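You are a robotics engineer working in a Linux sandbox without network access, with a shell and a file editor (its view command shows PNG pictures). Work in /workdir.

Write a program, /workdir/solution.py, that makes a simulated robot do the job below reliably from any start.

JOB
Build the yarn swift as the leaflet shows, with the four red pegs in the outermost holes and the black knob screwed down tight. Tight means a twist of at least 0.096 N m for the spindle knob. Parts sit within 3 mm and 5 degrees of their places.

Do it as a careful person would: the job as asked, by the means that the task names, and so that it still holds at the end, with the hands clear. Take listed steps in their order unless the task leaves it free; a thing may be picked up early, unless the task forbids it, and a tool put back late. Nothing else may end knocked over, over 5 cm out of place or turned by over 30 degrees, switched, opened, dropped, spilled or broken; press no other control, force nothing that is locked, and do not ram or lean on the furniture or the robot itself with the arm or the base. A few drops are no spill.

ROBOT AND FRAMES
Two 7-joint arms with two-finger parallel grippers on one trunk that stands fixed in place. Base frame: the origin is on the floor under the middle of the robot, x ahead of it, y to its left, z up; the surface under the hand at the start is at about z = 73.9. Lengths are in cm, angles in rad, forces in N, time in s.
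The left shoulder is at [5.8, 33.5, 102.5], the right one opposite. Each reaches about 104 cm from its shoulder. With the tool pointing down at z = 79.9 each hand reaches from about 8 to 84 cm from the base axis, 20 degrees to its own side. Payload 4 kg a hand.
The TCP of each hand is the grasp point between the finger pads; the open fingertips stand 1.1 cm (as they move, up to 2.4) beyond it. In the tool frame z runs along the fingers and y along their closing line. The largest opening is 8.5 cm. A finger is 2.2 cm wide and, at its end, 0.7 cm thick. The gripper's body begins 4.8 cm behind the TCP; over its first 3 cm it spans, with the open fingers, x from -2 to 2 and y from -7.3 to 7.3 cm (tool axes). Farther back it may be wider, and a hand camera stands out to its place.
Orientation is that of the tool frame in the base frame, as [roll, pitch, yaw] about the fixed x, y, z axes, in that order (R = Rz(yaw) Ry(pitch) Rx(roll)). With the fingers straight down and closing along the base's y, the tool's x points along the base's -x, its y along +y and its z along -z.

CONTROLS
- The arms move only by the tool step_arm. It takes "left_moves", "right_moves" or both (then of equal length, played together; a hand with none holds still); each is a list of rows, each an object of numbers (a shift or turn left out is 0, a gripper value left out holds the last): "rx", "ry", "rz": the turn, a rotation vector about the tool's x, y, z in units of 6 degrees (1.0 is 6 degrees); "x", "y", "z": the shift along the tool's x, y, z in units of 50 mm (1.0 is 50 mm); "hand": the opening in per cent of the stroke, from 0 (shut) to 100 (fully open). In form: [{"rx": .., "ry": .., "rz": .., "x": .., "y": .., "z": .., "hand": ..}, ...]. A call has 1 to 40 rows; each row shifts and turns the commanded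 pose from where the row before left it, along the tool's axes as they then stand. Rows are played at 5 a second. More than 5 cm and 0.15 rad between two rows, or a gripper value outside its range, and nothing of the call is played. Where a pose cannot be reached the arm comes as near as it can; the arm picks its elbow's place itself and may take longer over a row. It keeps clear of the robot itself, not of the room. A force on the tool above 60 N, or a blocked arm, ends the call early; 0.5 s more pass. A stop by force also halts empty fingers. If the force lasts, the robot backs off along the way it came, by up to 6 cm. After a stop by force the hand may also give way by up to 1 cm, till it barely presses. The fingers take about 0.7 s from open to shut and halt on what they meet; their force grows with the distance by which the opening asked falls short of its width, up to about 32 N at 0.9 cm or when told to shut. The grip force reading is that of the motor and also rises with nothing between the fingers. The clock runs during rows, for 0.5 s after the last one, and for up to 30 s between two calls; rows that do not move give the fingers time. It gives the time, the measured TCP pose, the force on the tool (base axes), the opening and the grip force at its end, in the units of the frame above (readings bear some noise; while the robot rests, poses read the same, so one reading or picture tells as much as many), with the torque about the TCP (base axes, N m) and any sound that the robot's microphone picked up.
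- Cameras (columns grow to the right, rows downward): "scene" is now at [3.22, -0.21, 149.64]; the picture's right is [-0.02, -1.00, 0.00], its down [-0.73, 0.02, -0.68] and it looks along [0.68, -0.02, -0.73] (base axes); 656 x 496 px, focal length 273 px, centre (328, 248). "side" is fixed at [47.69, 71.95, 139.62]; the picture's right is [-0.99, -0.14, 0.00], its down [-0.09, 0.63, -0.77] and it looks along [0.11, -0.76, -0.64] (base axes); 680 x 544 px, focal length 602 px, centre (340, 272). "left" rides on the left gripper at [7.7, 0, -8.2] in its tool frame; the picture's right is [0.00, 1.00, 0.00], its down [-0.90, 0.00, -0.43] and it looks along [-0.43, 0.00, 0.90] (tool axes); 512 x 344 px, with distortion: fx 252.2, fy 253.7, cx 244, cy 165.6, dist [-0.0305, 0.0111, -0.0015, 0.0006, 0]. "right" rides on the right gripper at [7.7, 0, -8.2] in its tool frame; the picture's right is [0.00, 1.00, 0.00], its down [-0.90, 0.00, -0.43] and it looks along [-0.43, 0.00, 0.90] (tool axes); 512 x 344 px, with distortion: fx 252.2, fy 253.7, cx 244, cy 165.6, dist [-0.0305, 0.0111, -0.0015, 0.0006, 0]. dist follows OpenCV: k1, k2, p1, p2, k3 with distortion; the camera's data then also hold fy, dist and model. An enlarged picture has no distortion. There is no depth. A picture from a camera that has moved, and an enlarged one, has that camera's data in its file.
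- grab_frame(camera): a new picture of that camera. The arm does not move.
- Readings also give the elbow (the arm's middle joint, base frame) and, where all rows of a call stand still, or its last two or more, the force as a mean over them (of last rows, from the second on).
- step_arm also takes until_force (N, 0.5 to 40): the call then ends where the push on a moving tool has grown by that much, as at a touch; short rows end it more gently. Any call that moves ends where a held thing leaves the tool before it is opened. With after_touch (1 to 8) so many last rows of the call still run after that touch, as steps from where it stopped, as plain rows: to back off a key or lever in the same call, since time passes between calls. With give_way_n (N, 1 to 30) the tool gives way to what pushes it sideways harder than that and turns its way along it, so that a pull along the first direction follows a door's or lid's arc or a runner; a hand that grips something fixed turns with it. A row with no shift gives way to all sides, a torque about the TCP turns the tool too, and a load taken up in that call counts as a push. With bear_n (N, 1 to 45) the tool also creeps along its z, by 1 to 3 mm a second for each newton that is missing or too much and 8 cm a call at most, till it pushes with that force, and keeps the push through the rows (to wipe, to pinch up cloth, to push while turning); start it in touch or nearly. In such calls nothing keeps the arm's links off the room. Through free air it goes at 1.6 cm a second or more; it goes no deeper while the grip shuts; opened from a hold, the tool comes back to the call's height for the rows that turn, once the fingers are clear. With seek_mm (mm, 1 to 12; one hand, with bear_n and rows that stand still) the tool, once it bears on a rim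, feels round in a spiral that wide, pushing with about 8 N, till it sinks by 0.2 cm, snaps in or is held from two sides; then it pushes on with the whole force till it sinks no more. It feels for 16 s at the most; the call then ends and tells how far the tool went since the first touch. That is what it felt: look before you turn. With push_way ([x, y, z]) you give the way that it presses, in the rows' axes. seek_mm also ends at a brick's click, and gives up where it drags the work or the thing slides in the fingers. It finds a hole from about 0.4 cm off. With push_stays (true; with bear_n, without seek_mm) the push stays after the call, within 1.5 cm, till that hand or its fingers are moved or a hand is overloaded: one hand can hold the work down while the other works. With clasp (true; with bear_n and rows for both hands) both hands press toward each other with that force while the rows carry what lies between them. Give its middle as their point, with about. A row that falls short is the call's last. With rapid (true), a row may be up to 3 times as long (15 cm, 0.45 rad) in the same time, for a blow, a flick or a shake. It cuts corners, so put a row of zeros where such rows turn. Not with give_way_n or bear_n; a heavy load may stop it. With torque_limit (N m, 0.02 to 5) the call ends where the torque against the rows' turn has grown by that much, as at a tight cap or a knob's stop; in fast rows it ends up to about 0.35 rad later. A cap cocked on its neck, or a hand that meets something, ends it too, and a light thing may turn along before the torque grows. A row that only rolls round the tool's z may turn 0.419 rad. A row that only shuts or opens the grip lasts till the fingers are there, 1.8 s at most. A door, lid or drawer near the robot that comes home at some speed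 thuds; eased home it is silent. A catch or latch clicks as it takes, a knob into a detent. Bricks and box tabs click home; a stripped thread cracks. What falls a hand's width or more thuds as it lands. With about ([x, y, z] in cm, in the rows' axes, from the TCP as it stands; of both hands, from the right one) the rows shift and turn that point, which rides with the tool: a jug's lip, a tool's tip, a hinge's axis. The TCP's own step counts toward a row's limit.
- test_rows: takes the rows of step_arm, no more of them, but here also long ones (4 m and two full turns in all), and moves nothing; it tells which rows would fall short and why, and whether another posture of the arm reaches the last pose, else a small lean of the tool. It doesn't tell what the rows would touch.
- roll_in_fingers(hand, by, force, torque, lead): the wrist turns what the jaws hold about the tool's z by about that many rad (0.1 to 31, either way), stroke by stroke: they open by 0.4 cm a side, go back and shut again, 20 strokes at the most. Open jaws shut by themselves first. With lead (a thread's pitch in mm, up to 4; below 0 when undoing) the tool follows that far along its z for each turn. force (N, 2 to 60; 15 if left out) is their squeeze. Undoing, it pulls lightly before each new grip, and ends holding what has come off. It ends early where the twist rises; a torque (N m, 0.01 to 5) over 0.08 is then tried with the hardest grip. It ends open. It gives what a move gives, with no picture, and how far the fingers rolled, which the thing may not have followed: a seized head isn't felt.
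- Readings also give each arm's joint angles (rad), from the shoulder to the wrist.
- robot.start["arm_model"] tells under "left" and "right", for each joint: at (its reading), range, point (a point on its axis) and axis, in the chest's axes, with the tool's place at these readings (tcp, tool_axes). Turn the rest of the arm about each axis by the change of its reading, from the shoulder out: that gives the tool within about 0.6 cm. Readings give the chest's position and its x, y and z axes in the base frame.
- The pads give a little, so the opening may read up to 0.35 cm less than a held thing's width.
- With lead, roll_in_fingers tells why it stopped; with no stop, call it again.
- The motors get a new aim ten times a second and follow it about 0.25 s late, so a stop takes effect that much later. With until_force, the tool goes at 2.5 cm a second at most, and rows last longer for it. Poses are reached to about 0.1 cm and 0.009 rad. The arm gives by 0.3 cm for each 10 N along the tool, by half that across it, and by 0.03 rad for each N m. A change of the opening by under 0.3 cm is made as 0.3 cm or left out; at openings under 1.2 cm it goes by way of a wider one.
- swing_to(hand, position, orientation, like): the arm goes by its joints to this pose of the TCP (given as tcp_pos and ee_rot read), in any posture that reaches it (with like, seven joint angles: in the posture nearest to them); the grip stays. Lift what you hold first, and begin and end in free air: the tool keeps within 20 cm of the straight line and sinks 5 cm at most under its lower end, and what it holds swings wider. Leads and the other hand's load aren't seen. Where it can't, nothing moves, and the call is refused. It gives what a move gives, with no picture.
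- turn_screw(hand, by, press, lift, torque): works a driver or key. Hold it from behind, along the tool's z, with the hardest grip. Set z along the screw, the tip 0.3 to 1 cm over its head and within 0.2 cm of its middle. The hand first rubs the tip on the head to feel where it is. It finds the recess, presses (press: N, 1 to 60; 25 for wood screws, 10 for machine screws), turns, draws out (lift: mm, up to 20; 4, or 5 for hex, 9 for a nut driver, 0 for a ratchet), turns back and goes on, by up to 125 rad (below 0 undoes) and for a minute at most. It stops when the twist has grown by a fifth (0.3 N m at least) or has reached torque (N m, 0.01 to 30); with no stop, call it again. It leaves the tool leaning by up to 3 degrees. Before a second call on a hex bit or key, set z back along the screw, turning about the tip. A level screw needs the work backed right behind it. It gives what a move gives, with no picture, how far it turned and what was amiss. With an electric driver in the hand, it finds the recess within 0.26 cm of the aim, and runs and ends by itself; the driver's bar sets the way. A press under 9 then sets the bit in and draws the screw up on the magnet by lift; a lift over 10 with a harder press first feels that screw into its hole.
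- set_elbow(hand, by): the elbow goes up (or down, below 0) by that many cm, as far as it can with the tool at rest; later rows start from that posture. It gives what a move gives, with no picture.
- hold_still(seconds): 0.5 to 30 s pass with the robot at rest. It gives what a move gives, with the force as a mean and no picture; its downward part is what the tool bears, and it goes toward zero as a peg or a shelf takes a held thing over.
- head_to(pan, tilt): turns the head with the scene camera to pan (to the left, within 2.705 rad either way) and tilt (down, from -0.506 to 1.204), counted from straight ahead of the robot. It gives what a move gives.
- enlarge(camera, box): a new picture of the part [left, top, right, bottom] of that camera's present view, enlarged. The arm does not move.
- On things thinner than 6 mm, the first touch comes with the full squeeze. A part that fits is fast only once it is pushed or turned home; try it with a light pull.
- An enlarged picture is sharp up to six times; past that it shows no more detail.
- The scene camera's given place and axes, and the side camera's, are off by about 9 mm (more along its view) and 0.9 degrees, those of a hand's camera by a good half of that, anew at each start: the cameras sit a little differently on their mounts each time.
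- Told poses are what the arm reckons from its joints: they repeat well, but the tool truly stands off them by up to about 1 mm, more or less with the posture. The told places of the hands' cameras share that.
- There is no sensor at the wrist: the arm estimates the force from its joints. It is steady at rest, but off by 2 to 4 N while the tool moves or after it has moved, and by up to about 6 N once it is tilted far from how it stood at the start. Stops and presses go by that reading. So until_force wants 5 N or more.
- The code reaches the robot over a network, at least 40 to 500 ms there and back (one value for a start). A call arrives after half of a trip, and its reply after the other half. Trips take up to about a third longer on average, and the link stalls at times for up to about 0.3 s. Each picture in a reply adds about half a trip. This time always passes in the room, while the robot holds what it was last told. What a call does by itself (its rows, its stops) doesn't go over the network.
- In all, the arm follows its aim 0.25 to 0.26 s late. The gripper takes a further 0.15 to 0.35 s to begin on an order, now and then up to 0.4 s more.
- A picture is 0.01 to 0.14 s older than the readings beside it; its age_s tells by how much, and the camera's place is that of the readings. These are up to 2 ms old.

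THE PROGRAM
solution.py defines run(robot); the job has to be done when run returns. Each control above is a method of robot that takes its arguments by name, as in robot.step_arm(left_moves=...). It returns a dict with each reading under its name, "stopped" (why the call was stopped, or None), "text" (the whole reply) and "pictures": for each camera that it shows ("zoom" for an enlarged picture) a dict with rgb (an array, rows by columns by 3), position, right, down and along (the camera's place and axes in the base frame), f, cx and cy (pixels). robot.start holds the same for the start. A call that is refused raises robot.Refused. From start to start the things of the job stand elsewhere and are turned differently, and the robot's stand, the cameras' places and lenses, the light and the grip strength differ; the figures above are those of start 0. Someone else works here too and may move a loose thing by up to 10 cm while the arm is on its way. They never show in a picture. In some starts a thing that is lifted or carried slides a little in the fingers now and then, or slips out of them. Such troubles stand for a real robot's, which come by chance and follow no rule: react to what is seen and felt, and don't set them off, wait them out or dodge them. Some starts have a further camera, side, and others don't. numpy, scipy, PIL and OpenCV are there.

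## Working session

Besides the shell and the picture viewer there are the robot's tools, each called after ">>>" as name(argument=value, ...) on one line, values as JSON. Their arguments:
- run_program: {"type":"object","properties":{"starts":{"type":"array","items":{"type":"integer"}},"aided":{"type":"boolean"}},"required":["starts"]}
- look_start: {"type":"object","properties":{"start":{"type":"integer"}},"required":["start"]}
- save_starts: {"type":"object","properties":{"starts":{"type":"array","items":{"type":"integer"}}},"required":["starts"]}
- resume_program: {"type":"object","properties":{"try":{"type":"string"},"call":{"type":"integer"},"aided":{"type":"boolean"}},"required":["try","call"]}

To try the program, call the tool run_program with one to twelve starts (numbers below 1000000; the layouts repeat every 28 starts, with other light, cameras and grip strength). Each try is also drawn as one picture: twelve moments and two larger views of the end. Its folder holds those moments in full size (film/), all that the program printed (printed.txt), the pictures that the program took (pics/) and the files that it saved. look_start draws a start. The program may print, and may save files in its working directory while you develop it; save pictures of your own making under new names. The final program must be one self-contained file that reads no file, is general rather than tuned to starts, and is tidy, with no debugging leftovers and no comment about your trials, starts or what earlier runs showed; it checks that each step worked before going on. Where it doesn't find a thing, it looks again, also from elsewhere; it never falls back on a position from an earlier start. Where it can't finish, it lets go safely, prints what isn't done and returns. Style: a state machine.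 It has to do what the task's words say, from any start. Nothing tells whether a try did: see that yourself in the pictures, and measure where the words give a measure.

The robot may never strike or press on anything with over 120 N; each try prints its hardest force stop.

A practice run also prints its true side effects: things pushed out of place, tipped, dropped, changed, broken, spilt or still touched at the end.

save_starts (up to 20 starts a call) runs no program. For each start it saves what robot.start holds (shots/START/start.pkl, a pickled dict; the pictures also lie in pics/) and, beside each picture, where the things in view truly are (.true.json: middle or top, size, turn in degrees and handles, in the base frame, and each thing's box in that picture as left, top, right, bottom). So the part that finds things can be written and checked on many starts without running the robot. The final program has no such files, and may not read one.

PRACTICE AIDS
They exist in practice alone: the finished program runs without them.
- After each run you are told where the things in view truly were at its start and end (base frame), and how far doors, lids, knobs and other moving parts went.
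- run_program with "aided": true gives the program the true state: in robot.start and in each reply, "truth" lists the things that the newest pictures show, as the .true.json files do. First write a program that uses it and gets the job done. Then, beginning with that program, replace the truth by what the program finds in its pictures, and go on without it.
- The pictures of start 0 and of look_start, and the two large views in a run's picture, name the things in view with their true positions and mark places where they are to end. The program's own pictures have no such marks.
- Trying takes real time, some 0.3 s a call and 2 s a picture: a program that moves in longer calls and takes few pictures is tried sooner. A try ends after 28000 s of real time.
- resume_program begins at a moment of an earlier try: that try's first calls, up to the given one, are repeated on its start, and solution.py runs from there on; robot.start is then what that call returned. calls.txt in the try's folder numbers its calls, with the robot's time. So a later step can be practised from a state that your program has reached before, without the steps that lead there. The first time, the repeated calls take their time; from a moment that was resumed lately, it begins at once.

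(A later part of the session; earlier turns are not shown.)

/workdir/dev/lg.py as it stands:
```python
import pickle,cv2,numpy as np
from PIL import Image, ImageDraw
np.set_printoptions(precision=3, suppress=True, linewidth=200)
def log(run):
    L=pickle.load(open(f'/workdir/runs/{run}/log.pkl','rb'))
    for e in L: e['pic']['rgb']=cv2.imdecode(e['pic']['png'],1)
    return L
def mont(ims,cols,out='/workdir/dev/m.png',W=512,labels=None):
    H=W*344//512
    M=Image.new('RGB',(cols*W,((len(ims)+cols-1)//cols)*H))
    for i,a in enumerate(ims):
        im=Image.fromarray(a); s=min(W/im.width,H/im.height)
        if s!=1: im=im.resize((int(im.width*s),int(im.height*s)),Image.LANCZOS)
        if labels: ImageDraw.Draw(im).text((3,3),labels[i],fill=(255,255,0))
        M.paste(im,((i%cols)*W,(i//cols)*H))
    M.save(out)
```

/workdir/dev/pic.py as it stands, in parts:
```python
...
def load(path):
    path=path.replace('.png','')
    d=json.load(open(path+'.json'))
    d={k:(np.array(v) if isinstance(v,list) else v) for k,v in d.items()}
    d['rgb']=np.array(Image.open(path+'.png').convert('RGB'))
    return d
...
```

```bash
cd /workdir && cat src/c_fit.py src/d_calib.py src/e_find.py
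```

```text
# ---------------------------------------------------------------- pictures and outline fitting

class Mount:
    """How a camera truly sits against its told pose."""

    def __init__(self):
        self.error = np.eye(4)


class View:
    """A picture without distortion, with its camera and what stands in its way."""

    def __init__(self, picture, mount, hidden_by=()):
        axes = np.c_[picture["right"], picture["down"], picture["along"]]
        self.told = pose(picture["position"], Rotation.from_matrix(axes).as_matrix())
        self.focal, self.centre = picture["f"], np.array([picture["cx"], picture["cy"]])
        self.rgb = cv2.GaussianBlur(picture["rgb"].astype(np.float32), (0, 0), 0.8)
        self.size = np.array(self.rgb.shape[1::-1])
        self.mount, self.hidden_by = mount, list(hidden_by)

    @property
    def frame(self):
        return self.told @ self.mount.error

    @property
    def eye(self):
        return self.frame[:3, 3]

    def depth(self, points):
        return (points - self.eye) @ self.frame[:3, 2]

    def project(self, points, frame=None):
        frame = self.frame if frame is None else frame
        seen = (points - frame[:3, 3]) @ frame[:3, :3]
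        return seen[..., :2] / np.maximum(seen[..., 2:], 0.5) * self.focal + self.centre

    def on_plane(self, pixels, height):
        flat = (np.asarray(pixels, float) - self.centre) / self.focal
        rays = flat @ self.frame[:3, :2].T + self.frame[:3, 2]
        return self.eye + rays * (height - self.eye[2]) / np.minimum(rays[..., 2:], -1e-3)

    def sample(self, pixels, image=None):
        return cv2.remap(self.rgb if image is None else image, pixels.astype(np.float32), None,
                         cv2.INTER_LINEAR, borderMode=cv2.BORDER_REPLICATE)

    def shows(self, points, hidden_by=()):
        pixels = self.project(points)
        shown = (self.depth(points) > 3) & np.all((pixels > 3) & (pixels < self.size - 4), axis=1)
        for thing in (*self.hidden_by, *hidden_by):
            if shown.any():
                shown[shown] = ~thing.hides(self.eye, points[shown])
        return shown


class Edges:
    """The visible outline of a part in one view, and where the picture has edges near it."""
    CONTRAST = 1.5  # grey levels a pixel

    def __init__(self, part, view, hidden_by):
        points, tangents = part.outline(view)
        shown = view.shows(part.world(points), hidden_by)
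        self.view, self.points = view, points[shown]
        self.world = part.world(self.points)
        self.pixels = view.project(self.world)
        along = view.project(part.world(self.points + 0.01 * tangents[shown])) - self.pixels
        self.normals = along[:, ::-1] * (1, -1) / np.maximum(length(along), 1e-9)[:, None]
        self.grain = view.depth(self.world) / view.focal  # cm a pixel
        self.noise = np.maximum(0.5, (0.04 if part.kind == "knob" else 0.02) / self.grain)

    def support(self, motions, trials, coarseness):
        """How well each trial, a mix of the outline's motions, lays it on edges of the right direction."""
        shrink = float(min(1, np.median(self.grain) / coarseness))
        image = cv2.resize(self.view.rgb, None, fx=shrink, fy=shrink, interpolation=cv2.INTER_AREA)
        du, dv = np.gradient(image, axis=1), np.gradient(image, axis=0)
        uu, uv, vv = (du * du).sum(2), (du * dv).sum(2), (dv * dv).sum(2)
        whole = uu + vv + 4 * self.CONTRAST ** 2
        shares = [(c * c * uu + 2 * c * s * uv + s * s * vv) / whole for c, s, _ in ring(1, 0, 24)[:12]]
        maps = np.array([cv2.GaussianBlur(np.pad(share ** 4, 1), (0, 0), 0.8) for share in shares])
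        bins = np.rint(np.arctan2(*self.normals.T[::-1]) * 12 / np.pi).astype(int) % 12
        total, stride = np.zeros(len(trials)), len(bins) // 100 + 1
        for index in range(0, len(bins), stride):
            pixels = self.view.project(self.world[index] + trials @ motions[:, index])
            u, v = np.clip((pixels + 0.5) * shrink + 1, 0, np.array(image.shape[1::-1]) + 1).astype(int).T
            total += maps[bins[index], v, u]
        return total * stride

    def match(self, reach):
        """Finds, across the outline, the likeliest edge within `reach` cm."""
        width = np.maximum(reach / self.grain, 3 * self.noise + 0.5)
        steps = np.arange(-int(width.max()) - 2, int(width.max()) + 3)
        spots = self.pixels[:, None] + steps[:, None] * self.normals[:, None]
        sideways = self.normals[:, None, ::-1] * (1.5, -1.5)
        left, right = self.view.sample(spots + sideways), self.view.sample(spots - sideways)
        across = length(np.gradient(left + right + self.view.sample(spots), axis=1)) / 3
        peak = (across[:, 1:-1] > across[:, :-2]) & (across[:, 1:-1] >= across[:, 2:])
        peak &= (across > np.maximum(self.CONTRAST, length(left - right) / 2))[:, 1:-1]
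        merit = peak * np.sqrt(across[:, 1:-1]) * np.maximum(0, 1.2 - (steps[1:-1] / width[:, None]) ** 2)
        rows, best = np.arange(len(merit)), merit.argmax(1) + 1
        before, top, after = (across[rows, best + k] for k in (-1, 0, 1))
        offset = steps[best] + 0.5 * (after - before) / np.maximum(2 * top - before - after, 1e-6)
        self.found = merit.max(1) > 0
        self.targets = self.pixels + np.where(self.found, offset, 0)[:, None] * self.normals

    def errors(self, part):
        miss = self.view.project(part.world(self.points)) - self.targets
        return (miss * self.normals).sum(1) / self.noise


def likely_changes(outlines, moved, spread, count):
    """Searches a grid over all that `spread` allows for the few best changes of pose."""
    motions = [np.array([moved(step).world(edges.points) - edges.world for step in np.diag(spread) * 1e-3]) * 1e3
               for edges in outlines]
    across = np.hstack([((edges.view.project(edges.world + motion * 1e-3) - edges.pixels) * edges.normals).sum(2)
                        * edges.grain * 1e3 for edges, motion in zip(outlines, motions)])
    sizes, ways = np.linalg.eigh(across @ across.T / across.shape[1])
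    sizes = np.sqrt(np.maximum(sizes, 1e-12))
    coarseness = max(0.04, 0.7 * np.median(outlines[0].grain))
    while np.prod(2 * (2.5 * sizes // coarseness) + 1) > 30000:
        coarseness *= 1.15
    grid = np.stack(np.meshgrid(*[np.arange(-n, n + 1) for n in 2.5 * sizes // coarseness]), -1).reshape(-1, 6)
    grid = grid[length(grid * coarseness / sizes) < 2.7]
    trials = (grid * coarseness / sizes) @ ways.T
    score = sum(edges.support(motion, trials, coarseness * 1.2) for edges, motion in zip(outlines, motions))
    best = []
    while len(best) < count and score.max() > 0:
        best.append(trials[score.argmax()] * spread)
        score[length(grid - grid[score.argmax()]) < 2.5] = 0
    return best


def fit(part, views, shift, tilt=(0, 0, 0), axes=np.eye(3), about=None, hidden_by=(), tries=3):
    """The part, moved so that its outline lies on the views' edges; the share that does is its quality.

    `shift` and `tilt` tell how far it may be off along and about `axes`, which stand at `about`.
    """
    about = part.world(UP * part.height / 2) if about is None else about
    spread = np.r_[shift, tilt]

    def moved(change):
        spin = turn(axes @ change[3:])
        return part.at(pose(about + axes @ change[:3] - spin @ about, spin) @ part.pose)

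    def outlines(change):
        every = [Edges(moved(change), view, hidden_by) for view in views]
        return [edges for edges in every if len(edges.points) >= 12]

    def refined(change):
        for width in (0.2, 0.14, 0.1, 0.06, 0.06):
            matches = outlines(change)
            if not matches:
                return 0.0, change
            for edges in matches:
                edges.match(width)
            found, ease = np.concatenate([edges.found for edges in matches]), width / 0.06

            def errors(trial):
                there = moved(trial)
                return np.concatenate([edges.errors(there) for edges in matches]) / ease, found * 0.2 * ease ** 2

            change = solve(errors, spread, change, rounds=2)
        return np.mean(found / (1 + (errors(change)[0] / 2) ** 4)), change

    def merit(outcome):
        return outcome[0] - 0.01 * np.sum((outcome[1] / np.maximum(spread, 1e-9)) ** 2)

    first = outlines(np.zeros(6))
    starts = [np.zeros(6)] + (likely_changes(first, moved, spread, tries) if first and tries else [])
    quality, change = max(map(refined, starts), key=merit)
    result = moved(change)
    result.quality = float(quality)
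    return result


def mount_error(change):
    return pose(change[:3], turn(change[3:6]))


def calibrate(views, sightings, bar):
    """Sets the views' common mount error so that they agree on the bar; returns the bar, with its scale.

    `sightings` are the bar as fitted to each view alone.
    """
    seen = []
    for view, sighting in zip(views, sightings):
        edges = Edges(sighting, view, ())
        edges.match(0.06)
        seen.append(edges)
    found = np.concatenate([edges.found for edges in seen])

    def adjusted(change):
        views[0].mount.error = mount_error(change)
        there = bar.at(pose(bar.place + change[6:9], turn(UP * change[9]) @ bar.pose[:3, :3]))
        there.scale = bar.scale * (1 + change[10])
        return there

    change = np.zeros(11)
    for ease in (60, 20, 6, 2):
        def errors(trial):
            there = adjusted(trial)
            return np.concatenate([edges.errors(there) for edges in seen]) / ease, found * 0.04 * ease ** 2

        change = solve(errors, [0.4, 0.4, 0.8] + [0.5 * DEG] * 3 + [2, 2, 2, 3 * DEG, 0.04], change)
    result = adjusted(change)
    result.quality = float(np.mean(found & (abs(errors(change)[0]) < 3)))
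    return result


# ---------------------------------------------------------------- finding things

CELL = 0.25  # cm a pixel in views from above

# Log of red over green, of blue over green and of brightness, each against the mat's: middle and spread.
COLOURS = {
    "mat": ((0, 0, 0), (0.09, 0.11, 0.6)),
    "foot": ((0.38, -0.18, 0.65), (0.17, 0.2, 0.35)),
    "pale": ((0.38, -0.16, 0.7), (0.17, 0.2, 0.35)),
    "dark": ((0.42, 0.0, 0.0), (0.2, 0.2, 0.35)),
    "collar": ((0.12, 0.22, 0.9), (0.14, 0.2, 0.4)),
    "knob": ((0.15, 0.24, -0.3), (0.14, 0.15, 0.7)),
    "peg": ((1.3, 0, -0.2), (0.42, 9, 0.9)),
}
# Length, width and height of the patch that each thing makes.
PATCHES = {"foot": (14, 14, 2), "pale": (42, 3.2, 1.5), "dark": (42, 3.2, 1.5),
           "collar": (3.2, 3.2, 1), "knob": (3.2, 3.2, 1.7), "peg": (7, 1.6, 0.9)}


def tones(rgb):
    logs = np.log(rgb + 6)
    return np.stack([logs[..., 0] - logs[..., 1], logs[..., 2] - logs[..., 1], np.log(rgb.mean(-1) + 6)], -1)


def plan_grid(centre, heading, depth, width):
    """Places on a level rectangle, as a picture whose rows run along `heading`."""
    along, across = np.meshgrid(np.arange(*depth, CELL), np.arange(*width, CELL), indexing="ij")
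    return centre + along[..., None] * level(heading) + across[..., None] * level(heading + np.pi / 2)


class Tray:
    """The green mat: its middle, the heading of its short side, its half sizes and its colour."""

    def __init__(self, view, height):
        grid = plan_grid(UP * height, 0, (25, 105), (-70, 70))
        seen = tones(view.sample(view.project(grid)))
        red, blue = seen[..., 0], seen[..., 1]
        green = (red < 0.08) & (blue > -0.5) & (blue < -0.08) & (red + blue < -0.16)
        for _ in range(2):
            green = cv2.morphologyEx(green.astype(np.uint8), cv2.MORPH_OPEN, np.ones((3, 3)))
            joined = cv2.morphologyEx(green, cv2.MORPH_CLOSE, np.ones((23, 3)))
            count, labels, stats, _ = cv2.connectedComponentsWithStats(joined)
            if count < 2:
                raise Setback("the tray is not in sight")
            mat = (labels == 1 + stats[1:, cv2.CC_STAT_AREA].argmax()) & (green > 0)
            self.colour = np.median(seen[mat], axis=0)
            green = self.likeness(seen, "mat") > 0.25
        corners = cv2.boxPoints(cv2.minAreaRect(grid[mat][:, :2].astype(np.float32)))
        short, long = sorted(np.diff(corners[:3], axis=0), key=length)
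        self.centre = np.r_[corners.mean(0), height]
        self.heading = nearest(bearing(short), 0, np.pi)
        self.half = np.array([length(short), length(long)]) / 2
        if not (10 < self.half[0] < 20 and 30 < self.half[1] < 50):
            raise Setback("the tray is not in sight")

    def likeness(self, seen, kind):
        middle, spread = COLOURS[kind]
        return np.exp(-0.5 * length((seen - self.colour - middle) / spread) ** 2).astype(np.float32)

    def at(self, along, across):
        return self.centre + along * level(self.heading) + across * level(self.heading + np.pi / 2)

    def margin(self, points):
        """How far inside the rim the points lie."""
        return (self.half - abs((points - self.centre) @ turn(UP * self.heading))[..., :2]).min(-1)

    def surroundings(self):
        depth, width = self.half + 15
        return plan_grid(self.centre, self.heading, (-depth, depth), (-width, width))


def patches(kind, view, tray, scale, known, count):
    """Places and headings of the likeliest patches of the kind's colour and size, apart from known parts."""
    long, wide, height = np.array(PATCHES[kind]) * scale
    likeness = tray.likeness(tones(view.rgb), kind)
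    for part in known:
        for solid in part.solids:
            if view.depth(part.world(solid.corners)).min() > 3:
                corners = view.project(part.world(solid.corners)).round().astype(np.int32)
                cv2.fillConvexPoly(likeness, cv2.convexHull(corners), 0)
    grid = tray.surroundings() + UP * height
    above = view.sample(view.project(grid), np.pad(likeness[1:-1, 1:-1], 1))
    reach = CELL * int(long / 2 / CELL + 7)
    offsets = plan_grid(np.zeros(3), tray.heading, *[(-reach, reach + CELL / 2)] * 2)
    headings = np.arange(0, np.pi, wide / long / 2) if long > wide else np.zeros(1)
    scores = []
    for heading in headings:
        along, across = abs(offsets @ level(heading)), abs(offsets @ level(heading + np.pi / 2))
        outside = np.hypot(np.maximum(along - (long - wide) / 2, 0), across) - wide / 2
        inner, outer = outside < -0.2, (outside > 0.4) & (outside < 1.5)
        scores.append(cv2.filter2D(above, -1, (inner / inner.sum() - outer / outer.sum()).astype(np.float32)))
    score, way = np.max(scores, axis=0), np.argmax(scores, axis=0)
    found = []
    while len(found) < count and score.max() > 0.12:
        peak = np.unravel_index(score.argmax(), score.shape)
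        found.append((grid[peak] - UP * height, headings[way[peak]]))
        along, across = (abs((grid - grid[peak]) @ level(found[-1][1] + quarter)) for quarter in (0, np.pi / 2))
        score[(along < 0.7 * long) & (across < wide)] = 0
    return found


def resting_poses(kind, place, heading, eye, scale):
    """The ways in which a thing of this kind may rest where a patch was seen, the usual one first."""
    def lying(towards, middle, radius, tilt=np.pi / 2):
        axes = turn(UP * towards) @ turn([0, tilt, 0])
        return pose(place + (UP * radius - axes[:, 2] * middle) * scale, axes)

    upright = pose(place, turn(UP * heading))
    if kind == "collar":
        return [upright] + [lying(step * 30 * DEG, 0.76, 1.63) for step in range(6)]
    if kind == "knob":
        return [upright, lying(0, 1.44, 1.44, np.pi)] + [lying(step * 30 * DEG, 1.6, 1.5, 82 * DEG)
                                                         for step in range(12)]
    if kind == "peg":
        middle = place + UP * PATCHES[kind][2] * scale
        standing = middle + (eye - middle) * 4.2 * scale / (eye[2] - middle[2])
        return [pose(np.r_[standing[:2], place[2] + 0.2]),
                lying(heading, 4.9, 0.88), lying(heading + np.pi, 4.9, 0.88)]
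    return [upright]


def is_upright(part):
    return part.axis[2] > 0.95


def settle(part, views, shift, height):
    """Fits a part that rests somewhere near where it is thought to be."""
    if isinstance(part, Bar):
        return fit(part, views, (shift, shift, height), (height * DEG, 2 * height * DEG, 3 * shift * DEG),
                   part.pose[:3, :3])
    if abs(part.axis[2]) > 0.95:
        return fit(part, views, (shift, shift, height))
    return fit(part, views, (shift, shift, height), (0, 5 * DEG, 10 * DEG), turn(UP * bearing(part.axis)))


def identify(kind, place, heading, view, scale):
    """The best fitting part at a patch."""
    best = None
    for placed in resting_poses(kind, place, heading, view.eye, scale):
        part = settle(new_part(kind, placed, scale), [view], 0.6, 0.4)
        if best is None and part.quality > 0.8:
            return part
        if best is None or part.quality > best.quality + 0.05 * is_upright(best):
            best = part
    return best
```

```bash
cd /workdir && cat dev/h.py dev/t8.py dev/base.py
```

```text
import sys,glob; sys.path.insert(0,'/workdir/dev')
from lg import *
src=''.join(open(f).read() for f in sorted(glob.glob('/workdir/src/[a-y]_*.py')))
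exec(compile(src,'solution','exec'))
def undist(p):
    if 'dist' not in p: return p
    q=dict(p); K=np.array([[p['f'],0,p['cx']],[0,p['fy'],p['cy']],[0,0,1]]); N=K.copy(); N[1,1]=p['f']
    q['rgb']=cv2.undistort(p['rgb'],K,np.array(p['dist'],float),None,N); return q
NAMES=dict(foot='foot',collar='collar',knob='knob',pale='pale',dark='dark',peg='peg')
def tr(e,k): return [t for t in e['truth'] if k in t['name']]
def tscale(L):
    return [t for e in L for t in e['truth'] if 'arm' in t['name']][0]['size'][0]/42
def tpart(t,k,s):
    c=np.array(t['centre']); c[2]-=t['size'][2]/2
    return new_part(k,pose(c,turn(UP*t['yaw']*DEG)),s)
def draw(view,parts,hidden_by=(),g=0.8,k=1):
    im=(255*(np.clip(view.rgb,0,255)/255)**g).astype(np.uint8)
    if k!=1: im=cv2.resize(im,None,fx=k,fy=k)
    for p in parts:
        E=Edges(p,view,hidden_by)
        if not len(E.points): continue
        E.match(0.06); ok=E.found&(abs(E.errors(p))<2)
        for (u,v),o in zip((E.pixels+.5)*k-.5,ok): cv2.circle(im,(int(round(u*16)),int(round(v*16))),12,(0,255,0) if o else (255,0,255),-1,cv2.LINE_AA,4)
    return im
RUNS=sorted([r.split('/')[-1] for r in glob.glob('/workdir/runs/01[02]_*')], key=lambda s:int(s.split('start')[1]))
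def calib(L,s,wide=False,verbose=False,more=True):
    M={}; out={}
    for k,side in(('dark','right'),('pale','left')):
        M[side]=Mount(); es=[e for e in L if (e['tag']=='calib '+k or (e['tag']=='over '+k and e['side']==side and more)) and (wide or e['cam']=='zoom')]
        if not es: continue
        p=tpart(tr(es[0],k)[0],k,1.0)
        vs=[View(undist(e['pic']),M[side],[Fingers(pose(e['p'],e['R']),e['w'])]) for e in es]
        ss=[fit(p,[v],(.6,.6,1),(.7*DEG,.7*DEG,1.5*DEG),about=v.on_plane(v.size/2,p.place[2]+1.7)) for v in vs]
        b=calibrate(vs,ss,p); out[k]=(b,vs,ss)
        if verbose: print(k,len(ss),'q %.2f'%min(q.quality for q in ss),'Q %.2f'%b.quality,'dpos',(b.place-p.place).round(2),'scale %.3f'%(b.scale/s),'err',M[side].error[:3,3].round(2),(turn_vector(M[side].error[:3,:3])/DEG).round(2))
    return M,out

import os,pickle
def cal(r,L,s):
    """calibration with the true scale imposed (for model fitting); cached"""
    f=f'/workdir/dev/cal_{r}.pkl'
    if not os.path.exists(f):
        M,out=calib(L,s,wide=True)
        res={}
        for k,(b,vs,ss) in out.items():
            side='right' if k=='dark' else 'left'
            vs[0].mount.error=np.eye(4); b0=b.at(b.pose); b0.scale=s
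            global solve
            old=solve
            def s2(errors,spread,*a,**kw):
                if len(spread)==11: spread=list(spread[:10])+[0.001]
                return old(errors,spread,*a,**kw)
            solve=s2; b=calibrate(vs,ss,b0); solve=old
            res[side]=(M[side].error,b.place[2])
        pickle.dump(res,open(f,'wb'))
    res=pickle.load(open(f,'rb')); M={}; Z={}
    for k,(e,z) in res.items(): M[k]=Mount(); M[k].error=e; Z[k]=z
    return M,Z
def vw(e,M): return View(undist(e['pic']),M[e['side']],[Fingers(pose(e['p'],e['R']),e['w'])])
R13=['013_start0','013_start3','013_start8']
WIDTHS=(0.3,0.2,0.12,0.08,0.06)
exec(open('/workdir/dev/h.py').read())
import time
ims=[]
for r in (RUNS if len(sys.argv)<2 else sys.argv[1:]):
    L=log(r); s=tscale(L); es=[e for e in L if e['tag']=='survey']; e=es[0]
    m=Mount(); wide=View(e['pic'],m); vs=[View(x['pic'],m) for x in es[1:]]
    t0=time.time(); T=Tray(wide,74.5); tt=tr(e,'tray') or tr(L[0],'tray'); f=tr(e,'foot')[0]
    out='%s tray %s %.1f half %s %s'%(r[4:],(T.centre-(f['centre']-6*level((f['yaw']+90)*DEG)))[:2].round(1),T.heading/DEG-f['yaw']-90,T.half.round(1),tt[0]['size'] if tt else '')
    known=[]
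    for k in ('foot','pale','dark','collar','knob','peg'):
        n=4 if k=='peg' else 1
        got=[]
        for place,h in patches(k,wide,T,1.0,known,n+2):
            v=min(vs,key=lambda v:length(v.project(place)-v.size/2)); q=identify(k,place,h,v,1.0); got.append(q)
        out+=' | '+k
        for q in got:
            d=min(length((q.world(UP*q.height/2)-t['centre'])[:2]) for t in tr(e,k))
            out+=' %.2f%s%s'%(q.quality,'' if is_upright(q) else 'L','' if d<3 else '!')
        known+=sorted(got,key=lambda q:-q.quality)[:n]
    print(out,'%.1fs'%(time.time()-t0))
import time
import numpy as np
import cv2
from scipy.spatial.transform import Rotation as Rot
np.set_printoptions(precision=2, suppress=True, linewidth=200)
D = np.radians

def down(yaw, lean=0.0):
    return (Rot.from_euler('z', yaw) * Rot.from_euler('y', np.pi - lean)).as_matrix()
def unit(a): return np.array([np.cos(a), np.sin(a), 0.0])
def near(a, ref, period=2*np.pi): return ref + (a - ref + period/2) % period - period/2

class Arm:
    def __init__(self, robot, side, st):
        self.robot, self.side = robot, side
        self.sh = np.array([6, 33.3 if side == 'left' else -33.3, 102.5])
        self.read(st)
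        self.cp = self.p.copy()
        psi = np.arctan2(*(self.p - self.sh)[1::-1])
        h = np.arctan2(-self.R[0, 1], self.R[1, 1])
        self.h = near(h, psi + np.pi + (-1 if side == 'left' else 1) * self.q[6])
        self.lean = np.arcsin(self.R[:, 2] @ unit(self.h))
    def read(self, r):
        s = self.side
        self.last = r
        self.p = np.array(r[s + '_tcp_pos'], float)
        self.R = Rot.from_euler('xyz', r[s + '_ee_rot']).as_matrix()
        self.w = r[s + '_width']; self.F = np.array(r[s + '_wrist_force']); self.T = np.array(r[s + '_wrist_torque'])
        self.q = r[s + '_joint angles']
    def rows(self, p, h, lean, width=None, step=3.0, turn=0.14, n=None):
        p = np.asarray(p, float)
        n = n or int(max(1, np.ceil(np.linalg.norm(p - self.cp) / step), np.ceil(np.hypot(h - self.h, lean - self.lean) / turn)))
        out = []
        dp = (p - self.cp) / n
        Rk = down(self.h, self.lean)
        for k in range(1, n + 1):
            Rn = down(self.h + (h - self.h) * k / n, self.lean + (lean - self.lean) * k / n)
            d = Rk.T @ dp / 5
            r = np.degrees(Rot.from_matrix(Rk.T @ Rn).as_rotvec()) / 6
            row = dict(x=d[0], y=d[1], z=d[2], rx=r[0], ry=r[1], rz=r[2])
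            if width is not None: row['hand'] = float(np.clip(width / 8.5 * 100, 0, 100))
            out.append({a: float(b) for a, b in row.items()})
            Rk = Rn
        self.cp, self.h, self.lean = p.copy(), h, lean
        return out
    def play(self, rows, **kw):
        for i in range(0, len(rows), 40):
            r = self.robot.step_arm(**{self.side + '_moves': rows[i:i + 40]}, **kw)
            self.read(r)
            if r['stopped']:
                self.cp = self.p.copy()
                break
        return r
    def say(self, r, tag):
        extra = [l for l in r['text'].split('\n') if not l.startswith(('left_', 'right_', 'chest', 'head', 'time_s', 'left joints', 'right joints'))]
        print(self.side[0], tag, 'got', self.p, 'rot(deg)', np.degrees(Rot.from_matrix(self.R @ down(self.h, self.lean).T).as_rotvec()), 'w', self.w, 'F', self.F, 'T', self.T, 'q7', self.q[6], 't', r['time_s'], r['stopped'] or '', extra or '')
    def go(self, p, h=None, lean=None, width=None, step=3.0, n=None, tail=0, **kw):
        h = self.h if h is None else h
        lean = self.lean if lean is None else lean
        r = self.play(self.rows(p, h, lean, width, step, n=n) + [{'x': 0.0}] * tail, **kw)
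        self.say(r, 'go %s' % np.array(p, float))
        return r
    def z(self, z, **kw): return self.go([self.cp[0], self.cp[1], z], **kw)
    def grip(self, width, tail=0):
        r = self.play([{'hand': float(np.clip(width / 8.5 * 100, 0, 100))}] + [{'x': 0.0}] * tail)
        self.say(r, 'grip %s f %s' % (width, r[self.side + '_finger_force']))
        return r
    def still(self, s=1.0):
        r = self.robot.hold_still(seconds=s); self.read(r); self.say(r, 'still'); return r
    def pic(self, *names):
        r = self.robot.grab_frame(camera=self.side)
        for n in names:
            for t in truth(r, n): print('   T', t['name'], t['centre'], t['yaw'], t['tilt'], t['foot_top_z'], {k:v for k,v in t.items() if k not in ('name','centre','yaw','tilt','foot_top_z','size')})
        return r

def truth(r, name):
    return [t for t in r.get('truth', []) if name in t['name']]

def proj(d, P):
    q = np.atleast_2d(P) - d['position']
    z = q @ d['along']
    return np.c_[q @ d['right'] / z * d['f'] + d['cx'], q @ d['down'] / z * d.get('fy', d['f']) + d['cy']]
def back(d, uv, z):
    uv = np.atleast_2d(uv)
    r = (uv[:, :1] - d['cx']) / d['f'] * d['right'] + (uv[:, 1:] - d['cy']) / d.get('fy', d['f']) * d['down'] + d['along']
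    return d['position'] + r * ((z - d['position'][2]) / r[:, 2:])
def hole(robot, A, P):
    d = robot.grab_frame(camera=A.side)['pictures'][A.side]
    u, v = proj(d, P)[0]
    z = robot.enlarge(camera=A.side, box=[int(u - 45), int(v - 30), int(u + 45), int(v + 30)])['pictures']['zoom']
    g = cv2.GaussianBlur(z['rgb'][..., 0], (0, 0), 1.5)
    u, v = proj(z, P)[0]
    best = None
    for th in range(30, 200, 10):
        n, lab, st, c = cv2.connectedComponentsWithStats((g < th).astype(np.uint8))
        for i in range(1, n):
            x, y, w, h, a = st[i]
            if 40 < w < 130 and 40 < h < 130 and a > 0.72 * w * h and np.hypot(c[i][0] - u, c[i][1] - v) < 120:
                best = c[i], w, h, th
        if best and th > best[3] + 20: break
    print('hole', best)
    return back(z, best[0], P[2])[0]
```

View /workdir/start0/pics/000_scene.png

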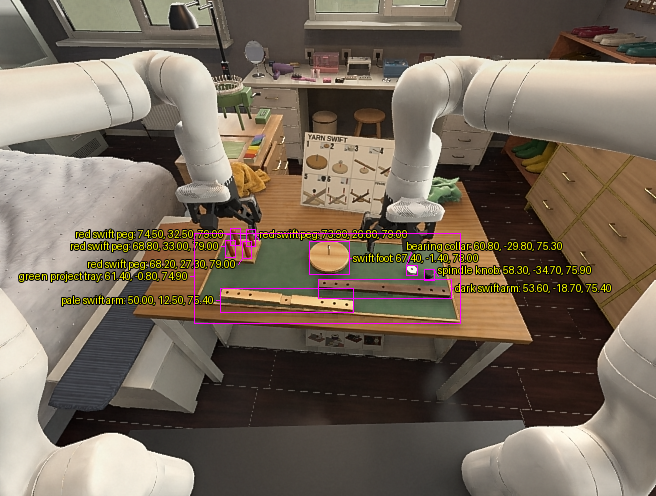

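View /workdir/start0/pics/000_side.png

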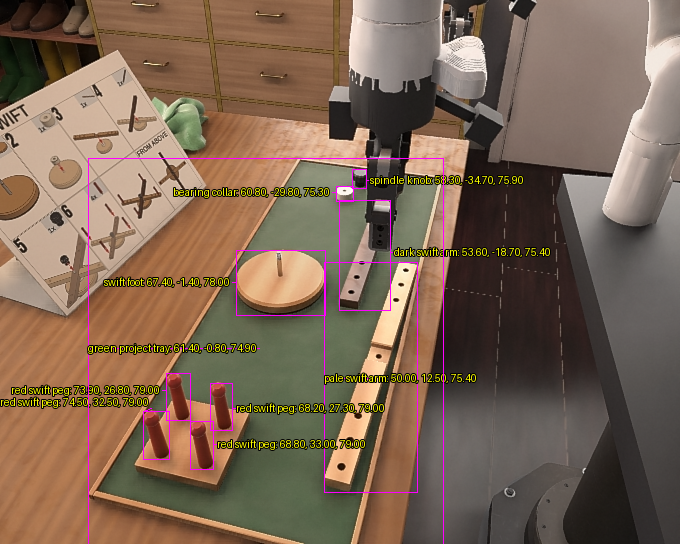

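```bash
cd /workdir && cat dev/lg.py dev/mont.py; ls runs dev; cat dev/e10.py; cat dev/t3.py dev/t6.py
```

```text
import pickle,cv2,numpy as np
from PIL import Image, ImageDraw
np.set_printoptions(precision=3, suppress=True, linewidth=200)
def log(run):
    L=pickle.load(open(f'/workdir/runs/{run}/log.pkl','rb'))
    for e in L: e['pic']['rgb']=cv2.imdecode(e['pic']['png'],1)
    return L
def mont(ims,cols,out='/workdir/dev/m.png',W=512,labels=None):
    H=W*344//512
    M=Image.new('RGB',(cols*W,((len(ims)+cols-1)//cols)*H))
    for i,a in enumerate(ims):
        im=Image.fromarray(a); s=min(W/im.width,H/im.height)
        if s!=1: im=im.resize((int(im.width*s),int(im.height*s)),Image.LANCZOS)
        if labels: ImageDraw.Draw(im).text((3,3),labels[i],fill=(255,255,0))
        M.paste(im,((i%cols)*W,(i//cols)*H))
    M.save(out)
import sys,glob,os
from PIL import Image, ImageDraw
out=sys.argv[1]; cols=int(sys.argv[2]); fs=sys.argv[3:]
ims=[Image.open(f).convert('RGB') for f in fs]
W=int(os.environ.get('W',512)); H=int(os.environ.get('H',W*344//512))
rows=(len(ims)+cols-1)//cols
M=Image.new('RGB',(cols*W,rows*H))
for i,(im,f) in enumerate(zip(ims,fs)):
    s=min(W/im.width,H/im.height)
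    im=im.resize((int(im.width*s),int(im.height*s)),Image.LANCZOS) if s!=1 else im
    ImageDraw.Draw(im).text((3,3),'/'.join(f.split('/')[-3:]).replace('pics/',''),fill=(255,255,0))
    M.paste(im,((i%cols)*W,(i//cols)*H))
M.save(out)
dev:
base.py
cal_010_start1.pkl
cal_010_start10.pkl
cal_010_start12.pkl
cal_010_start13.pkl
cal_010_start2.pkl
cal_010_start7.pkl
cal_012_start11.pkl
cal_012_start14.pkl
cal_012_start15.pkl
cal_012_start16.pkl
cal_012_start17.pkl
cal_012_start19.pkl
cal_012_start3.pkl
cal_012_start4.pkl
cal_012_start5.pkl
cal_012_start6.pkl
cal_012_start8.pkl
cal_012_start9.pkl
cal_013_start0.pkl
cal_013_start3.pkl
cal_013_start8.pkl
e1.py
e10.py
e2.py
e3.py
e4.py
e5.py
e6.py
e7.py
e8.py
e9.py
gv.py
h.py
lg.py
list.py
m.png
m0.png
m1.png
mont.py
pic.py
r1.py
t1.py
t2.py
t3.py
t4.py
t5.py
t6.py
t7.py
t8.py
v1.py
v2.py
v3.py

runs:
002_start0
003_start7
004_start0
005_start0
006_start0
007_start0
008_start0
009_start0
010_start1
010_start10
010_start12
010_start13
010_start2
010_start7
011_start0
012_start11
012_start14
012_start15
012_start16
012_start17
012_start19
012_start3
012_start4
012_start5
012_start6
012_start8
012_start9
013_start0
013_start14
013_start3
013_start8
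import pickle
def run(robot):
    s = robot.start
    L = Arm(robot, 'left', s); R = Arm(robot, 'right', s)
    log = []; known = {}
    for A in (L, R): A.say = lambda r, tag: print(tag, r['stopped'], r['time_s']) if r['stopped'] or 'heard' in r['text'] else None
    def note(r, tag, A=None):
        for t in r['truth']:
            key = t['name']
            if 'peg' not in key:
                if key in known and np.linalg.norm(np.array(known[key]['centre']) - t['centre']) > 1 and not tag.startswith(('held', 'put')): print('MOVED', tag, key, known[key]['centre'], t['centre'], known[key]['yaw'], t['yaw'])
                known[key] = t
        for k, p in r['pictures'].items():
            q = {a: b for a, b in p.items() if a != 'rgb'}
            q['png'] = cv2.imencode('.png', p['rgb'])[1]
            log.append(dict(tag=tag, cam=k, pic=q, truth=r['truth'], side=A and A.side, p=A and A.p, R=A and A.R, w=A and A.w))
        return r
    def get(n): return [v for k, v in known.items() if n in k][0]
    def shot(A, tag, P=None, half=60):
        d = note(robot.grab_frame(camera=A.side), tag, A)
        if P is not None:
            u, v = proj(d['pictures'][A.side], P)[0]
            u = np.clip(u, half * 1.5, 511 - half * 1.5); v = np.clip(v, half, 343 - half)
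            note(robot.enlarge(camera=A.side, box=[int(u - half * 1.5), int(v - half), int(u + half * 1.5), int(v + half)]), tag, A)
        return d
    def psi(A, P): return np.arctan2(*(np.array(P) - A.sh)[1::-1])
    def lean_for(A, P):
        for l in (0, -12, -22, -32, -40):
            if np.linalg.norm(np.array(P) - 31 * down(psi(A, P) + np.pi, D(l))[:, 2] - A.sh) < 70.5: return D(l)
        return D(-40)
    def view(A, T, h, lean, d):
        Rm = down(h, lean)
        A.go(T - Rm @ (np.array([7.7, 0, -8.2]) + d * np.array([-0.43, 0, 0.903])), h, lean, width=8.5)
    note(s, 'start')
    L.go([30, 55, 105], D(200)); R.go([30, -55, 105], D(160))
    robot.head_to(pan=0.0, tilt=0.85)
    r = note(robot.grab_frame(camera='scene'), 'survey')
    foot = get('foot'); mat = foot['foot_top_z'][0]
    F = np.array(foot['centre']); a = D(foot['yaw'] + 90); C = F - 6 * unit(a); C[2] = mat
    pegs = [t for t in r['truth'] if 'peg' in t['name']]
    for v in (-25, 25):
        u, w = proj(r['pictures']['scene'], C + v * unit(a + np.pi / 2))[0]
        note(robot.enlarge(camera='scene', box=[int(u - 95), int(w - 72), int(u + 95), int(w + 72)]), 'survey')
    def carry(A, name, P, k):
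        p0 = A.cp.copy(); 
        for j, d in enumerate(([0, 0, 0], [0, 0, 3], [0, 0, 9], [1, -6 * np.sign(A.sh[1]), 9], [0, 0, 9], [0, 0, 1.6])):
            if j: A.go(p0 + d, step=2.5)
            r = shot(A, 'held %s %d' % (name, j), A.p + A.R[:, 2] * k if j in (0, 4) else None, 70)
            ts = [t for t in r['truth'] if name in t['name']]
            if not ts: print(name, j, 'not in view', A.w); continue
            t = min(ts, key=lambda t: np.linalg.norm(t['centre'] - A.p))
            rel = t['centre'] - A.p
            if j == 0: rel0 = rel
            if np.linalg.norm(rel - rel0) > 0.17 or t['tilt'] > 0: print('SLIP', name, j, rel - rel0, t['tilt'], t['yaw'], A.w, r and A.last['time_s'])
            if A.w < 0.5: break
        A.w > 0.5 and A.go(p0, step=0.5, until_force=8); A.grip(3.2 if name == 'peg' else 4.6); A.z(mat + 16); shot(A, 'put ' + name)
    def calib(A, name):
        b = get(name); c = np.array(b['centre']); c[2] = b['foot_top_z'][1]; e = unit(D(b['yaw'])); sc = b['size'][0] / 42
        T = min((c + 15.3 * sc * e, c - 15.3 * sc * e), key=lambda P: abs(np.linalg.norm((P - A.sh)[:2]) - 45))
        ps = psi(A, T) + np.pi
        for h, l, d in ((0, -20, 34), (-100, 0, 20), (0, -35, 20), (0, 12, 22), (100, 0, 20)):
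            view(A, T, ps + D(h), D(l), d); shot(A, 'calib ' + name, T, 60)
    def bar(A, name):
        b = get(name); c = np.array(b['centre'])
        h = near(D(b['yaw']), psi(A, c) + np.pi, np.pi); g = c + 3.3 * unit(h)
        A.go([g[0], g[1], mat + 11], h, 0, width=4.6); shot(A, 'over ' + name, c, 70)
        b = get(name); c = np.array(b['centre']); h = near(D(b['yaw']), h, np.pi); g = c + 3.3 * unit(h)
        A.go([g[0], g[1], mat + 6], h); A.z(mat + 2.95, step=1.5, until_force=15); A.grip(0)
        carry(A, name, c, 0)
    def small(A, name, hz):
        c = np.array(get(name)['centre']); h = psi(A, c) + np.pi; l = lean_for(A, c + [0, 0, 6])
        A.go([c[0], c[1], mat + 14], h, l, width=8.5); shot(A, 'over ' + name, c, 45)
        c = np.array(get(name)['centre'])
        A.go([c[0], c[1], mat + 9], h, l); shot(A, 'over ' + name, c, 45)
        c = np.array(get(name)['centre']); z0 = get(name)['foot_top_z'][0]
        g = c - down(h, l)[:, 2] * 1.6; g[2] = z0 + hz + 0.15 * (l < 0)
        A.go(g + [0, 0, 4], width=4.6); A.go(g, step=1.5, until_force=15); A.grip(0)
        carry(A, name, c, 1.5)
    def home(A): A.z(mat + 22); A.go([30, 55 * np.sign(A.sh[1]), 105], D(180), 0)
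    def side(A, c, tag, half, d=17):
        c = np.array(c, float)
        for l in (48, 20):
            h = psi(A, c) + np.pi - np.sign(A.sh[1]) * D(100)
            Rm = down(h, D(l)); P = c - Rm @ (np.array([7.7, 0, -8.2]) + d * np.array([-0.43, 0, 0.903]))
            P[2] = max(P[2], mat + 7.5 if 'peg' not in tag else mat + 12)
            A.go([P[0], P[1], mat + 18], h, D(l), width=8.5); A.go(P); shot(A, 'side ' + tag, c, half)
        A.z(mat + 18)
    def free(u, v): return C + u * unit(a) + v * unit(a + np.pi / 2)
    def drop(A, name, c, hz, w, hh, P, clear):
        A.go([c[0], c[1], mat + 14], hh, 0, width=w); A.z(mat + hz, step=2); A.grip(0); A.z(mat + hz + clear + 2.5 * (name == 'peg'))
        shot(A, 'held ' + name, A.p + A.R[:, 2] * 0.5, 90)
        rows = A.rows([P[0], P[1], mat + hz + clear], A.h, A.lean, step=1.5)
        rows[-6]['hand'] = 50.0
        A.play(rows); A.still(2); A.z(mat + 16); r = shot(A, 'dropped ' + name, P, 100)
        for t in truth(r, name): print('dropped', name, clear, t['centre'] - P, t['tilt'], t['yaw'])
    def survey(tag):
        for v in (None, -25, 25):
            u, w = proj(r0, C + (v or 0) * unit(a + np.pi / 2))[0]; k = 160 if v is None else 80
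            note(robot.enlarge(camera='scene', box=[int(u - k), int(w - k * .756), int(u + k), int(w + k * .756)]), tag)
    r0 = r['pictures']['scene']
    survey('survey2')
    print(robot.test_rows(right_moves=[{'x': -4.0}, {'x': -14.0}, {'x': 14.0}, {'rz': 50.0}]))
    print({k: v for k, v in robot.test_rows(right_moves=[{'x': -1.0}]).items()})
    print(robot.enlarge(camera='right', box=[0, 0, 512, 344])['pictures']['zoom']['f'], robot.enlarge(camera='right', box=[100, 100, 200, 300])['pictures']['zoom']['rgb'].shape)
    calib(R, 'dark'); side(R, np.array(get('knob')['centre']), 'knob', 40); side(R, np.array(get('collar')['centre']), 'collar', 40)
    side(R, np.array(get('foot')['centre']), 'foot', 110, 24)
    c = np.array(get('knob')['centre']); drop(R, 'knob', c, 3.7, 4.4, psi(R, c) + np.pi, free(4, -14), 8)
    c = np.array(get('collar')['centre']); drop(R, 'collar', c, 2.55, 4.4, psi(R, c) + np.pi, free(10, -18), 8)
    home(R); calib(L, 'pale')
    ps = sorted(pegs, key=lambda t: np.linalg.norm(t['centre'] - L.sh))
    for t, P, cl in zip(ps[:3], (free(-3, 12), free(10, 14), free(-4, 22)), (2, 7, 4)):
        c = np.array(t['centre']); drop(L, 'peg', c, 4.9, 3.0, near(a + np.pi / 4, psi(L, c) + np.pi, np.pi / 2), P, cl)
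    for t in truth(L.pic(), 'peg'):
        if t['tilt'] > 45:
            c = np.array(t['centre']); L.go([c[0], c[1], mat + 14], psi(L, c) + np.pi, D(-20)); shot(L, 'lying peg', c, 60)
    home(L); survey('survey3')
    pickle.dump(log, open('log.pkl', 'wb'))
exec(open('/workdir/dev/h.py').read())
for r in RUNS:
    L=log(r); s=tscale(L); print(r,'%.3f'%s)
    M,out=calib(L,s,wide=True,verbose=True)
exec(open('/workdir/dev/h.py').read())
k=sys.argv[1]; data=[]
for r in RUNS:
    L=log(r); s=tscale(L); M,Z=cal(r,L,s)
    for i,e in enumerate(L):
        if e['tag'] in(f'held {k} 4',) and e['cam']=='zoom' and e['w']>1 and tr(e,k):
            t=min(tr(e,k),key=lambda t:length(t['centre']-e['p']))
            if length(t['centre']-e['p'])>5 or t['tilt']: continue
            data.append((tpart(t,k,s),[vw(e,M),vw(L[i-1],M)],e['R'],e['p']))
def test(tag,f):
    D=[]; rng=np.random.default_rng(0)
    for p,vs,R,c in data:
        for a in (-4,0,4):
            spin=turn(R[:,1]*a*DEG)
            p0=p.at(pose(c-spin@c+(R@[rng.normal()*.1,0,rng.normal()*.2] if a else 0),spin)@p.pose)
            q=f(p0,vs,R,c); tip=UP*(0 if k!='dark' else 0)
            H=turn(UP*bearing(R[:,1]*[1,1,0])); d=(H.T@(q.place-p.place))[[1,0,2]]; D.append(np.r_[d,np.arcsin(q.axis@H[:,1])/DEG,q.quality])
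    D=np.array(D).reshape(-1,3,5); print(tag,'mean',D.mean((0,1)).round(2),'sd',D.std(0)[:,0].round(3),D.std((0,1)).round(3),'max',abs(D).max((0,1)).round(2))
    return D
base=lambda p0,vs,R,c:fit(p0,vs,(.25,.06,.3),(.5*DEG,4*DEG,.7*DEG),axes=R,about=c)
import time; t=time.time(); D=test(k,base); print('time',(time.time()-t)/D.shape[0]/3, 'per start max x',abs(D[:,:,0]).max(1).round(2))

ims=[];lb=[]
for j in np.argsort(-abs(D[:,:,0]).max(1))[:6]:
    p,vs,R,c=data[j]; q=base(p,vs,R,c); print(D[j].round(2)[1]); ims+=[draw(vs[0],[q]),draw(vs[1],[q],k=2)[340:,230:740]]
mont(ims,4,W=490)
```

```bash
cd /workdir && cat dev/list.py | head -40; ls shots/0 shots/0/pics; cat > dev/lay.py <<'E'
import json,glob,numpy as np
np.set_printoptions(precision=1,suppress=True,linewidth=220)
import sys
for s in [int(x) for x in sys.argv[1:]] or range(20):
    T={}
    for f in glob.glob(f'/workdir/shots/{s}/pics/*.true.json'):
        d=json.load(open(f)); d=d['things'] if isinstance(d,dict) and 'things' in d else d
        for t in d: T.setdefault(t['name'],{})[tuple(np.round(t['centre'],0))]=t
    g=lambda k:[t for n,v in T.items() if k in n for t in v.values()]
    f=g('foot')[0]; L=np.array([6,33.3]); R=L*[1,-1]
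    d=lambda t,S:np.linalg.norm(np.array(t['centre'][:2])-S)
    print(s,'foot',np.array(f['centre'][:2]),'yaw %.0f'%(f['yaw']+90),'L %.0f R %.0f'%(d(f,L),d(f,R)),' '.join('%s %.0f/%.0f t%.0f'%(k,d(t,L),d(t,R),t['tilt']) for k in('collar','knob','dark','pale') for t in g(k)),'pegs',[round(d(t,L)) for t in g('peg')], sorted(n for n in T if not any(k in n for k in('swift','collar','knob','tray'))))
E
python3 dev/lay.py
```

```text
import json,pickle,glob,sys
import numpy as np
from PIL import Image
ims=[]
for s in range(20):
    st=pickle.load(open(f'shots/{s}/start.pkl','rb'))
    T={}
    for f in sorted(glob.glob(f'shots/{s}/pics/*.true.json')):
        for t in json.load(open(f))['things']:
            T[(t['name'],tuple(t['centre']))]=t
    print('== start',s, list(st['pictures'].keys()), st['left_tcp_pos'], st['right_tcp_pos'], st['head pan, tilt'], st['pictures']['scene']['f'], st['pictures']['left']['f'])
    for k,t in T.items():
        if 'peg' in t['name'] and sum('peg' in kk[0] for kk in list(T)[:list(T).index(k)])>0: 
            continue
        print('   ',t['name'],t['centre'],t['size'],t['yaw'],t['tilt'],t['foot_top_z'])
    ims.append(st['pictures']['scene']['rgb'])
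for j in range(2):
  rows=[np.hstack([i[110:370,110:560] for i in ims[j*10+k*3:j*10+k*3+3]]) for k in range(3)]
  Image.fromarray(np.vstack(rows)).save(f'dev/m{j}.png')
shots/0:
pics
start.pkl

shots/0/pics:
000_left.json
000_left.png
000_left.true.json
000_right.json
000_right.png
000_right.true.json
000_scene.json
000_scene.png
000_scene.true.json
000_side.json
000_side.png
000_side.true.json
0 foot [67.4 -1.4] yaw -6 L 71 R 69 collar 84/55 t0 knob 86/52 t0 dark 70/50 t0 pale 49/64 t0 pegs [63, 69, 62, 68] []
1 foot [ 67.3 -11.6] yaw -8 L 76 R 65 collar 89/59 t0 knob 94/55 t0 dark 78/47 t0 pale 53/64 t0 pegs [65, 70, 65, 71] []
2 foot [ 65.1 -15. ] yaw -5 L 76 R 62 collar 94/58 t0 knob 99/56 t0 dark 80/45 t0 pale 54/54 t0 pegs [62, 68, 63, 68] []
3 foot [62.7 -1.1] yaw -11 L 66 R 65 collar 75/47 t0 knob 82/56 t0 dark 66/44 t0 pale 44/69 t0 pegs [61, 67, 60, 66] []
4 foot [ 62.  -11.8] yaw -3 L 72 R 60 collar 85/52 t0 knob 93/49 t0 dark 76/43 t0 pale 47/57 t0 pegs [57, 62, 58, 63] []
5 foot [64.7 -5.7] yaw -6 L 70 R 65 collar 79/50 t0 knob 92/52 t0 dark 72/46 t0 pale 46/65 t0 pegs [61, 67, 61, 66] []
6 foot [60.5 17.3] yaw 3 L 57 R 74 collar 71/64 t0 knob 75/63 t0 dark 56/54 t0 pale 35/77 t0 pegs [54, 59, 52, 58] []
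7 foot [64.8 -2.2] yaw -10 L 69 R 67 collar 80/55 t0 knob 92/51 t0 dark 68/46 t0 pale 47/66 t0 pegs [62, 68, 62, 67] []
8 foot [61.1 -3. ] yaw 0 L 66 R 63 collar 87/59 t0 knob 88/54 t0 dark 69/45 t0 pale 42/61 t0 pegs [53, 59, 54, 59] []
9 foot [74.4 14.7] yaw 4 L 71 R 84 collar 84/70 t0 knob 79/70 t0 dark 69/64 t0 pale 49/82 t0 pegs [66, 72, 65, 71] []
10 foot [70.5 -3.6] yaw -4 L 74 R 71 collar 94/61 t0 knob 95/66 t0 dark 75/53 t0 pale 51/69 t0 pegs [65, 70, 65, 71] []
11 foot [63.3 -0.1] yaw 3 L 66 R 66 collar 81/59 t0 knob 96/64 t0 dark 70/49 t0 pale 42/63 t0 pegs [53, 59, 54, 59] []
12 foot [76.6 15.4] yaw 8 L 73 R 86 collar 87/73 t0 knob 80/71 t0 dark 72/68 t0 pale 50/82 t0 pegs [65, 71, 65, 71] []
13 foot [74.9 20.9] yaw 12 L 70 R 88 collar 84/75 t0 knob 85/81 t0 dark 70/69 t0 pale 47/84 t0 pegs [64, 69, 63, 69] []
14 foot [64.4  6.3] yaw 3 L 64 R 71 collar 78/61 t0 knob 88/63 t0 dark 66/52 t0 pale 40/70 t0 pegs [55, 61, 55, 60] []
15 foot [70.6 18.6] yaw 13 L 66 R 83 collar 86/79 t0 knob 84/68 t0 dark 67/65 t0 pale 43/79 t0 pegs [58, 64, 58, 63] []
16 foot [63.  18.8] yaw 15 L 59 R 77 collar 79/63 t0 knob 75/72 t0 dark 62/59 t0 pale 34/74 t0 pegs [50, 56, 49, 55] []
17 foot [70.  20.1] yaw 14 L 65 R 83 collar 76/70 t0 knob 83/69 t0 dark 66/66 t0 pale 42/79 t0 pegs [57, 63, 57, 62] []
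18 foot [70.7 16.8] yaw 12 L 67 R 82 collar 81/77 t0 knob 87/78 t0 dark 68/64 t0 pale 43/78 t0 pegs [58, 63, 57, 63] []
19 foot [71.6 10.6] yaw 9 L 69 R 79 collar 93/75 t0 knob 71/56 t0 dark 72/61 t0 pale 45/75 t0 pegs [59, 65, 59, 65] []
```

>>> save_starts(starts=[28,29,30,31,32,33,34,35,36,37,38,39,40,41,42,43,44,45,46,47])

```text
shots/28: start.pkl, pics/000_scene.true.json, pics/000_right.true.json, pics/000_left.true.json, pics/000_side.true.json
shots/29: start.pkl, pics/000_scene.true.json, pics/000_right.true.json, pics/000_left.true.json, pics/000_side.true.json
shots/30: start.pkl, pics/000_scene.true.json, pics/000_right.true.json, pics/000_left.true.json, pics/000_side.true.json
shots/31: start.pkl, pics/000_scene.true.json, pics/000_right.true.json, pics/000_left.true.json, pics/000_side.true.json
shots/32: start.pkl, pics/000_scene.true.json, pics/000_right.true.json, pics/000_left.true.json, pics/000_side.true.json
shots/33: start.pkl, pics/000_scene.true.json, pics/000_right.true.json, pics/000_left.true.json, pics/000_side.true.json
shots/34: start.pkl, pics/000_scene.true.json, pics/000_right.true.json, pics/000_left.true.json, pics/000_side.true.json
shots/35: start.pkl, pics/000_scene.true.json, pics/000_right.true.json, pics/000_left.true.json, pics/000_side.true.json
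shots/36: start.pkl, pics/000_scene.true.json, pics/000_right.true.json, pics/000_left.true.json, pics/000_side.true.json
shots/37: start.pkl, pics/000_scene.true.json, pics/000_right.true.json, pics/000_left.true.json, pics/000_side.true.json
shots/38: start.pkl, pics/000_scene.true.json, pics/000_right.true.json, pics/000_left.true.json, pics/000_side.true.json
shots/39: start.pkl, pics/000_scene.true.json, pics/000_right.true.json, pics/000_left.true.json, pics/000_side.true.json
shots/40: start.pkl, pics/000_scene.true.json, pics/000_right.true.json, pics/000_left.true.json, pics/000_side.true.json
shots/41: start.pkl, pics/000_scene.true.json, pics/000_right.true.json, pics/000_left.true.json, pics/000_side.true.json
shots/42: start.pkl, pics/000_scene.true.json, pics/000_right.true.json, pics/000_left.true.json, pics/000_side.true.json
shots/43: start.pkl, pics/000_scene.true.json, pics/000_right.true.json, pics/000_left.true.json, pics/000_side.true.json
shots/44: start.pkl, pics/000_scene.true.json, pics/000_right.true.json, pics/000_left.true.json, pics/000_side.true.json
shots/45: start.pkl, pics/000_scene.true.json, pics/000_right.true.json, pics/000_left.true.json, pics/000_side.true.json
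shots/46: start.pkl, pics/000_scene.true.json, pics/000_right.true.json, pics/000_left.true.json, pics/000_side.true.json
shots/47: start.pkl, pics/000_scene.true.json, pics/000_right.true.json, pics/000_left.true.json, pics/000_side.true.json
```

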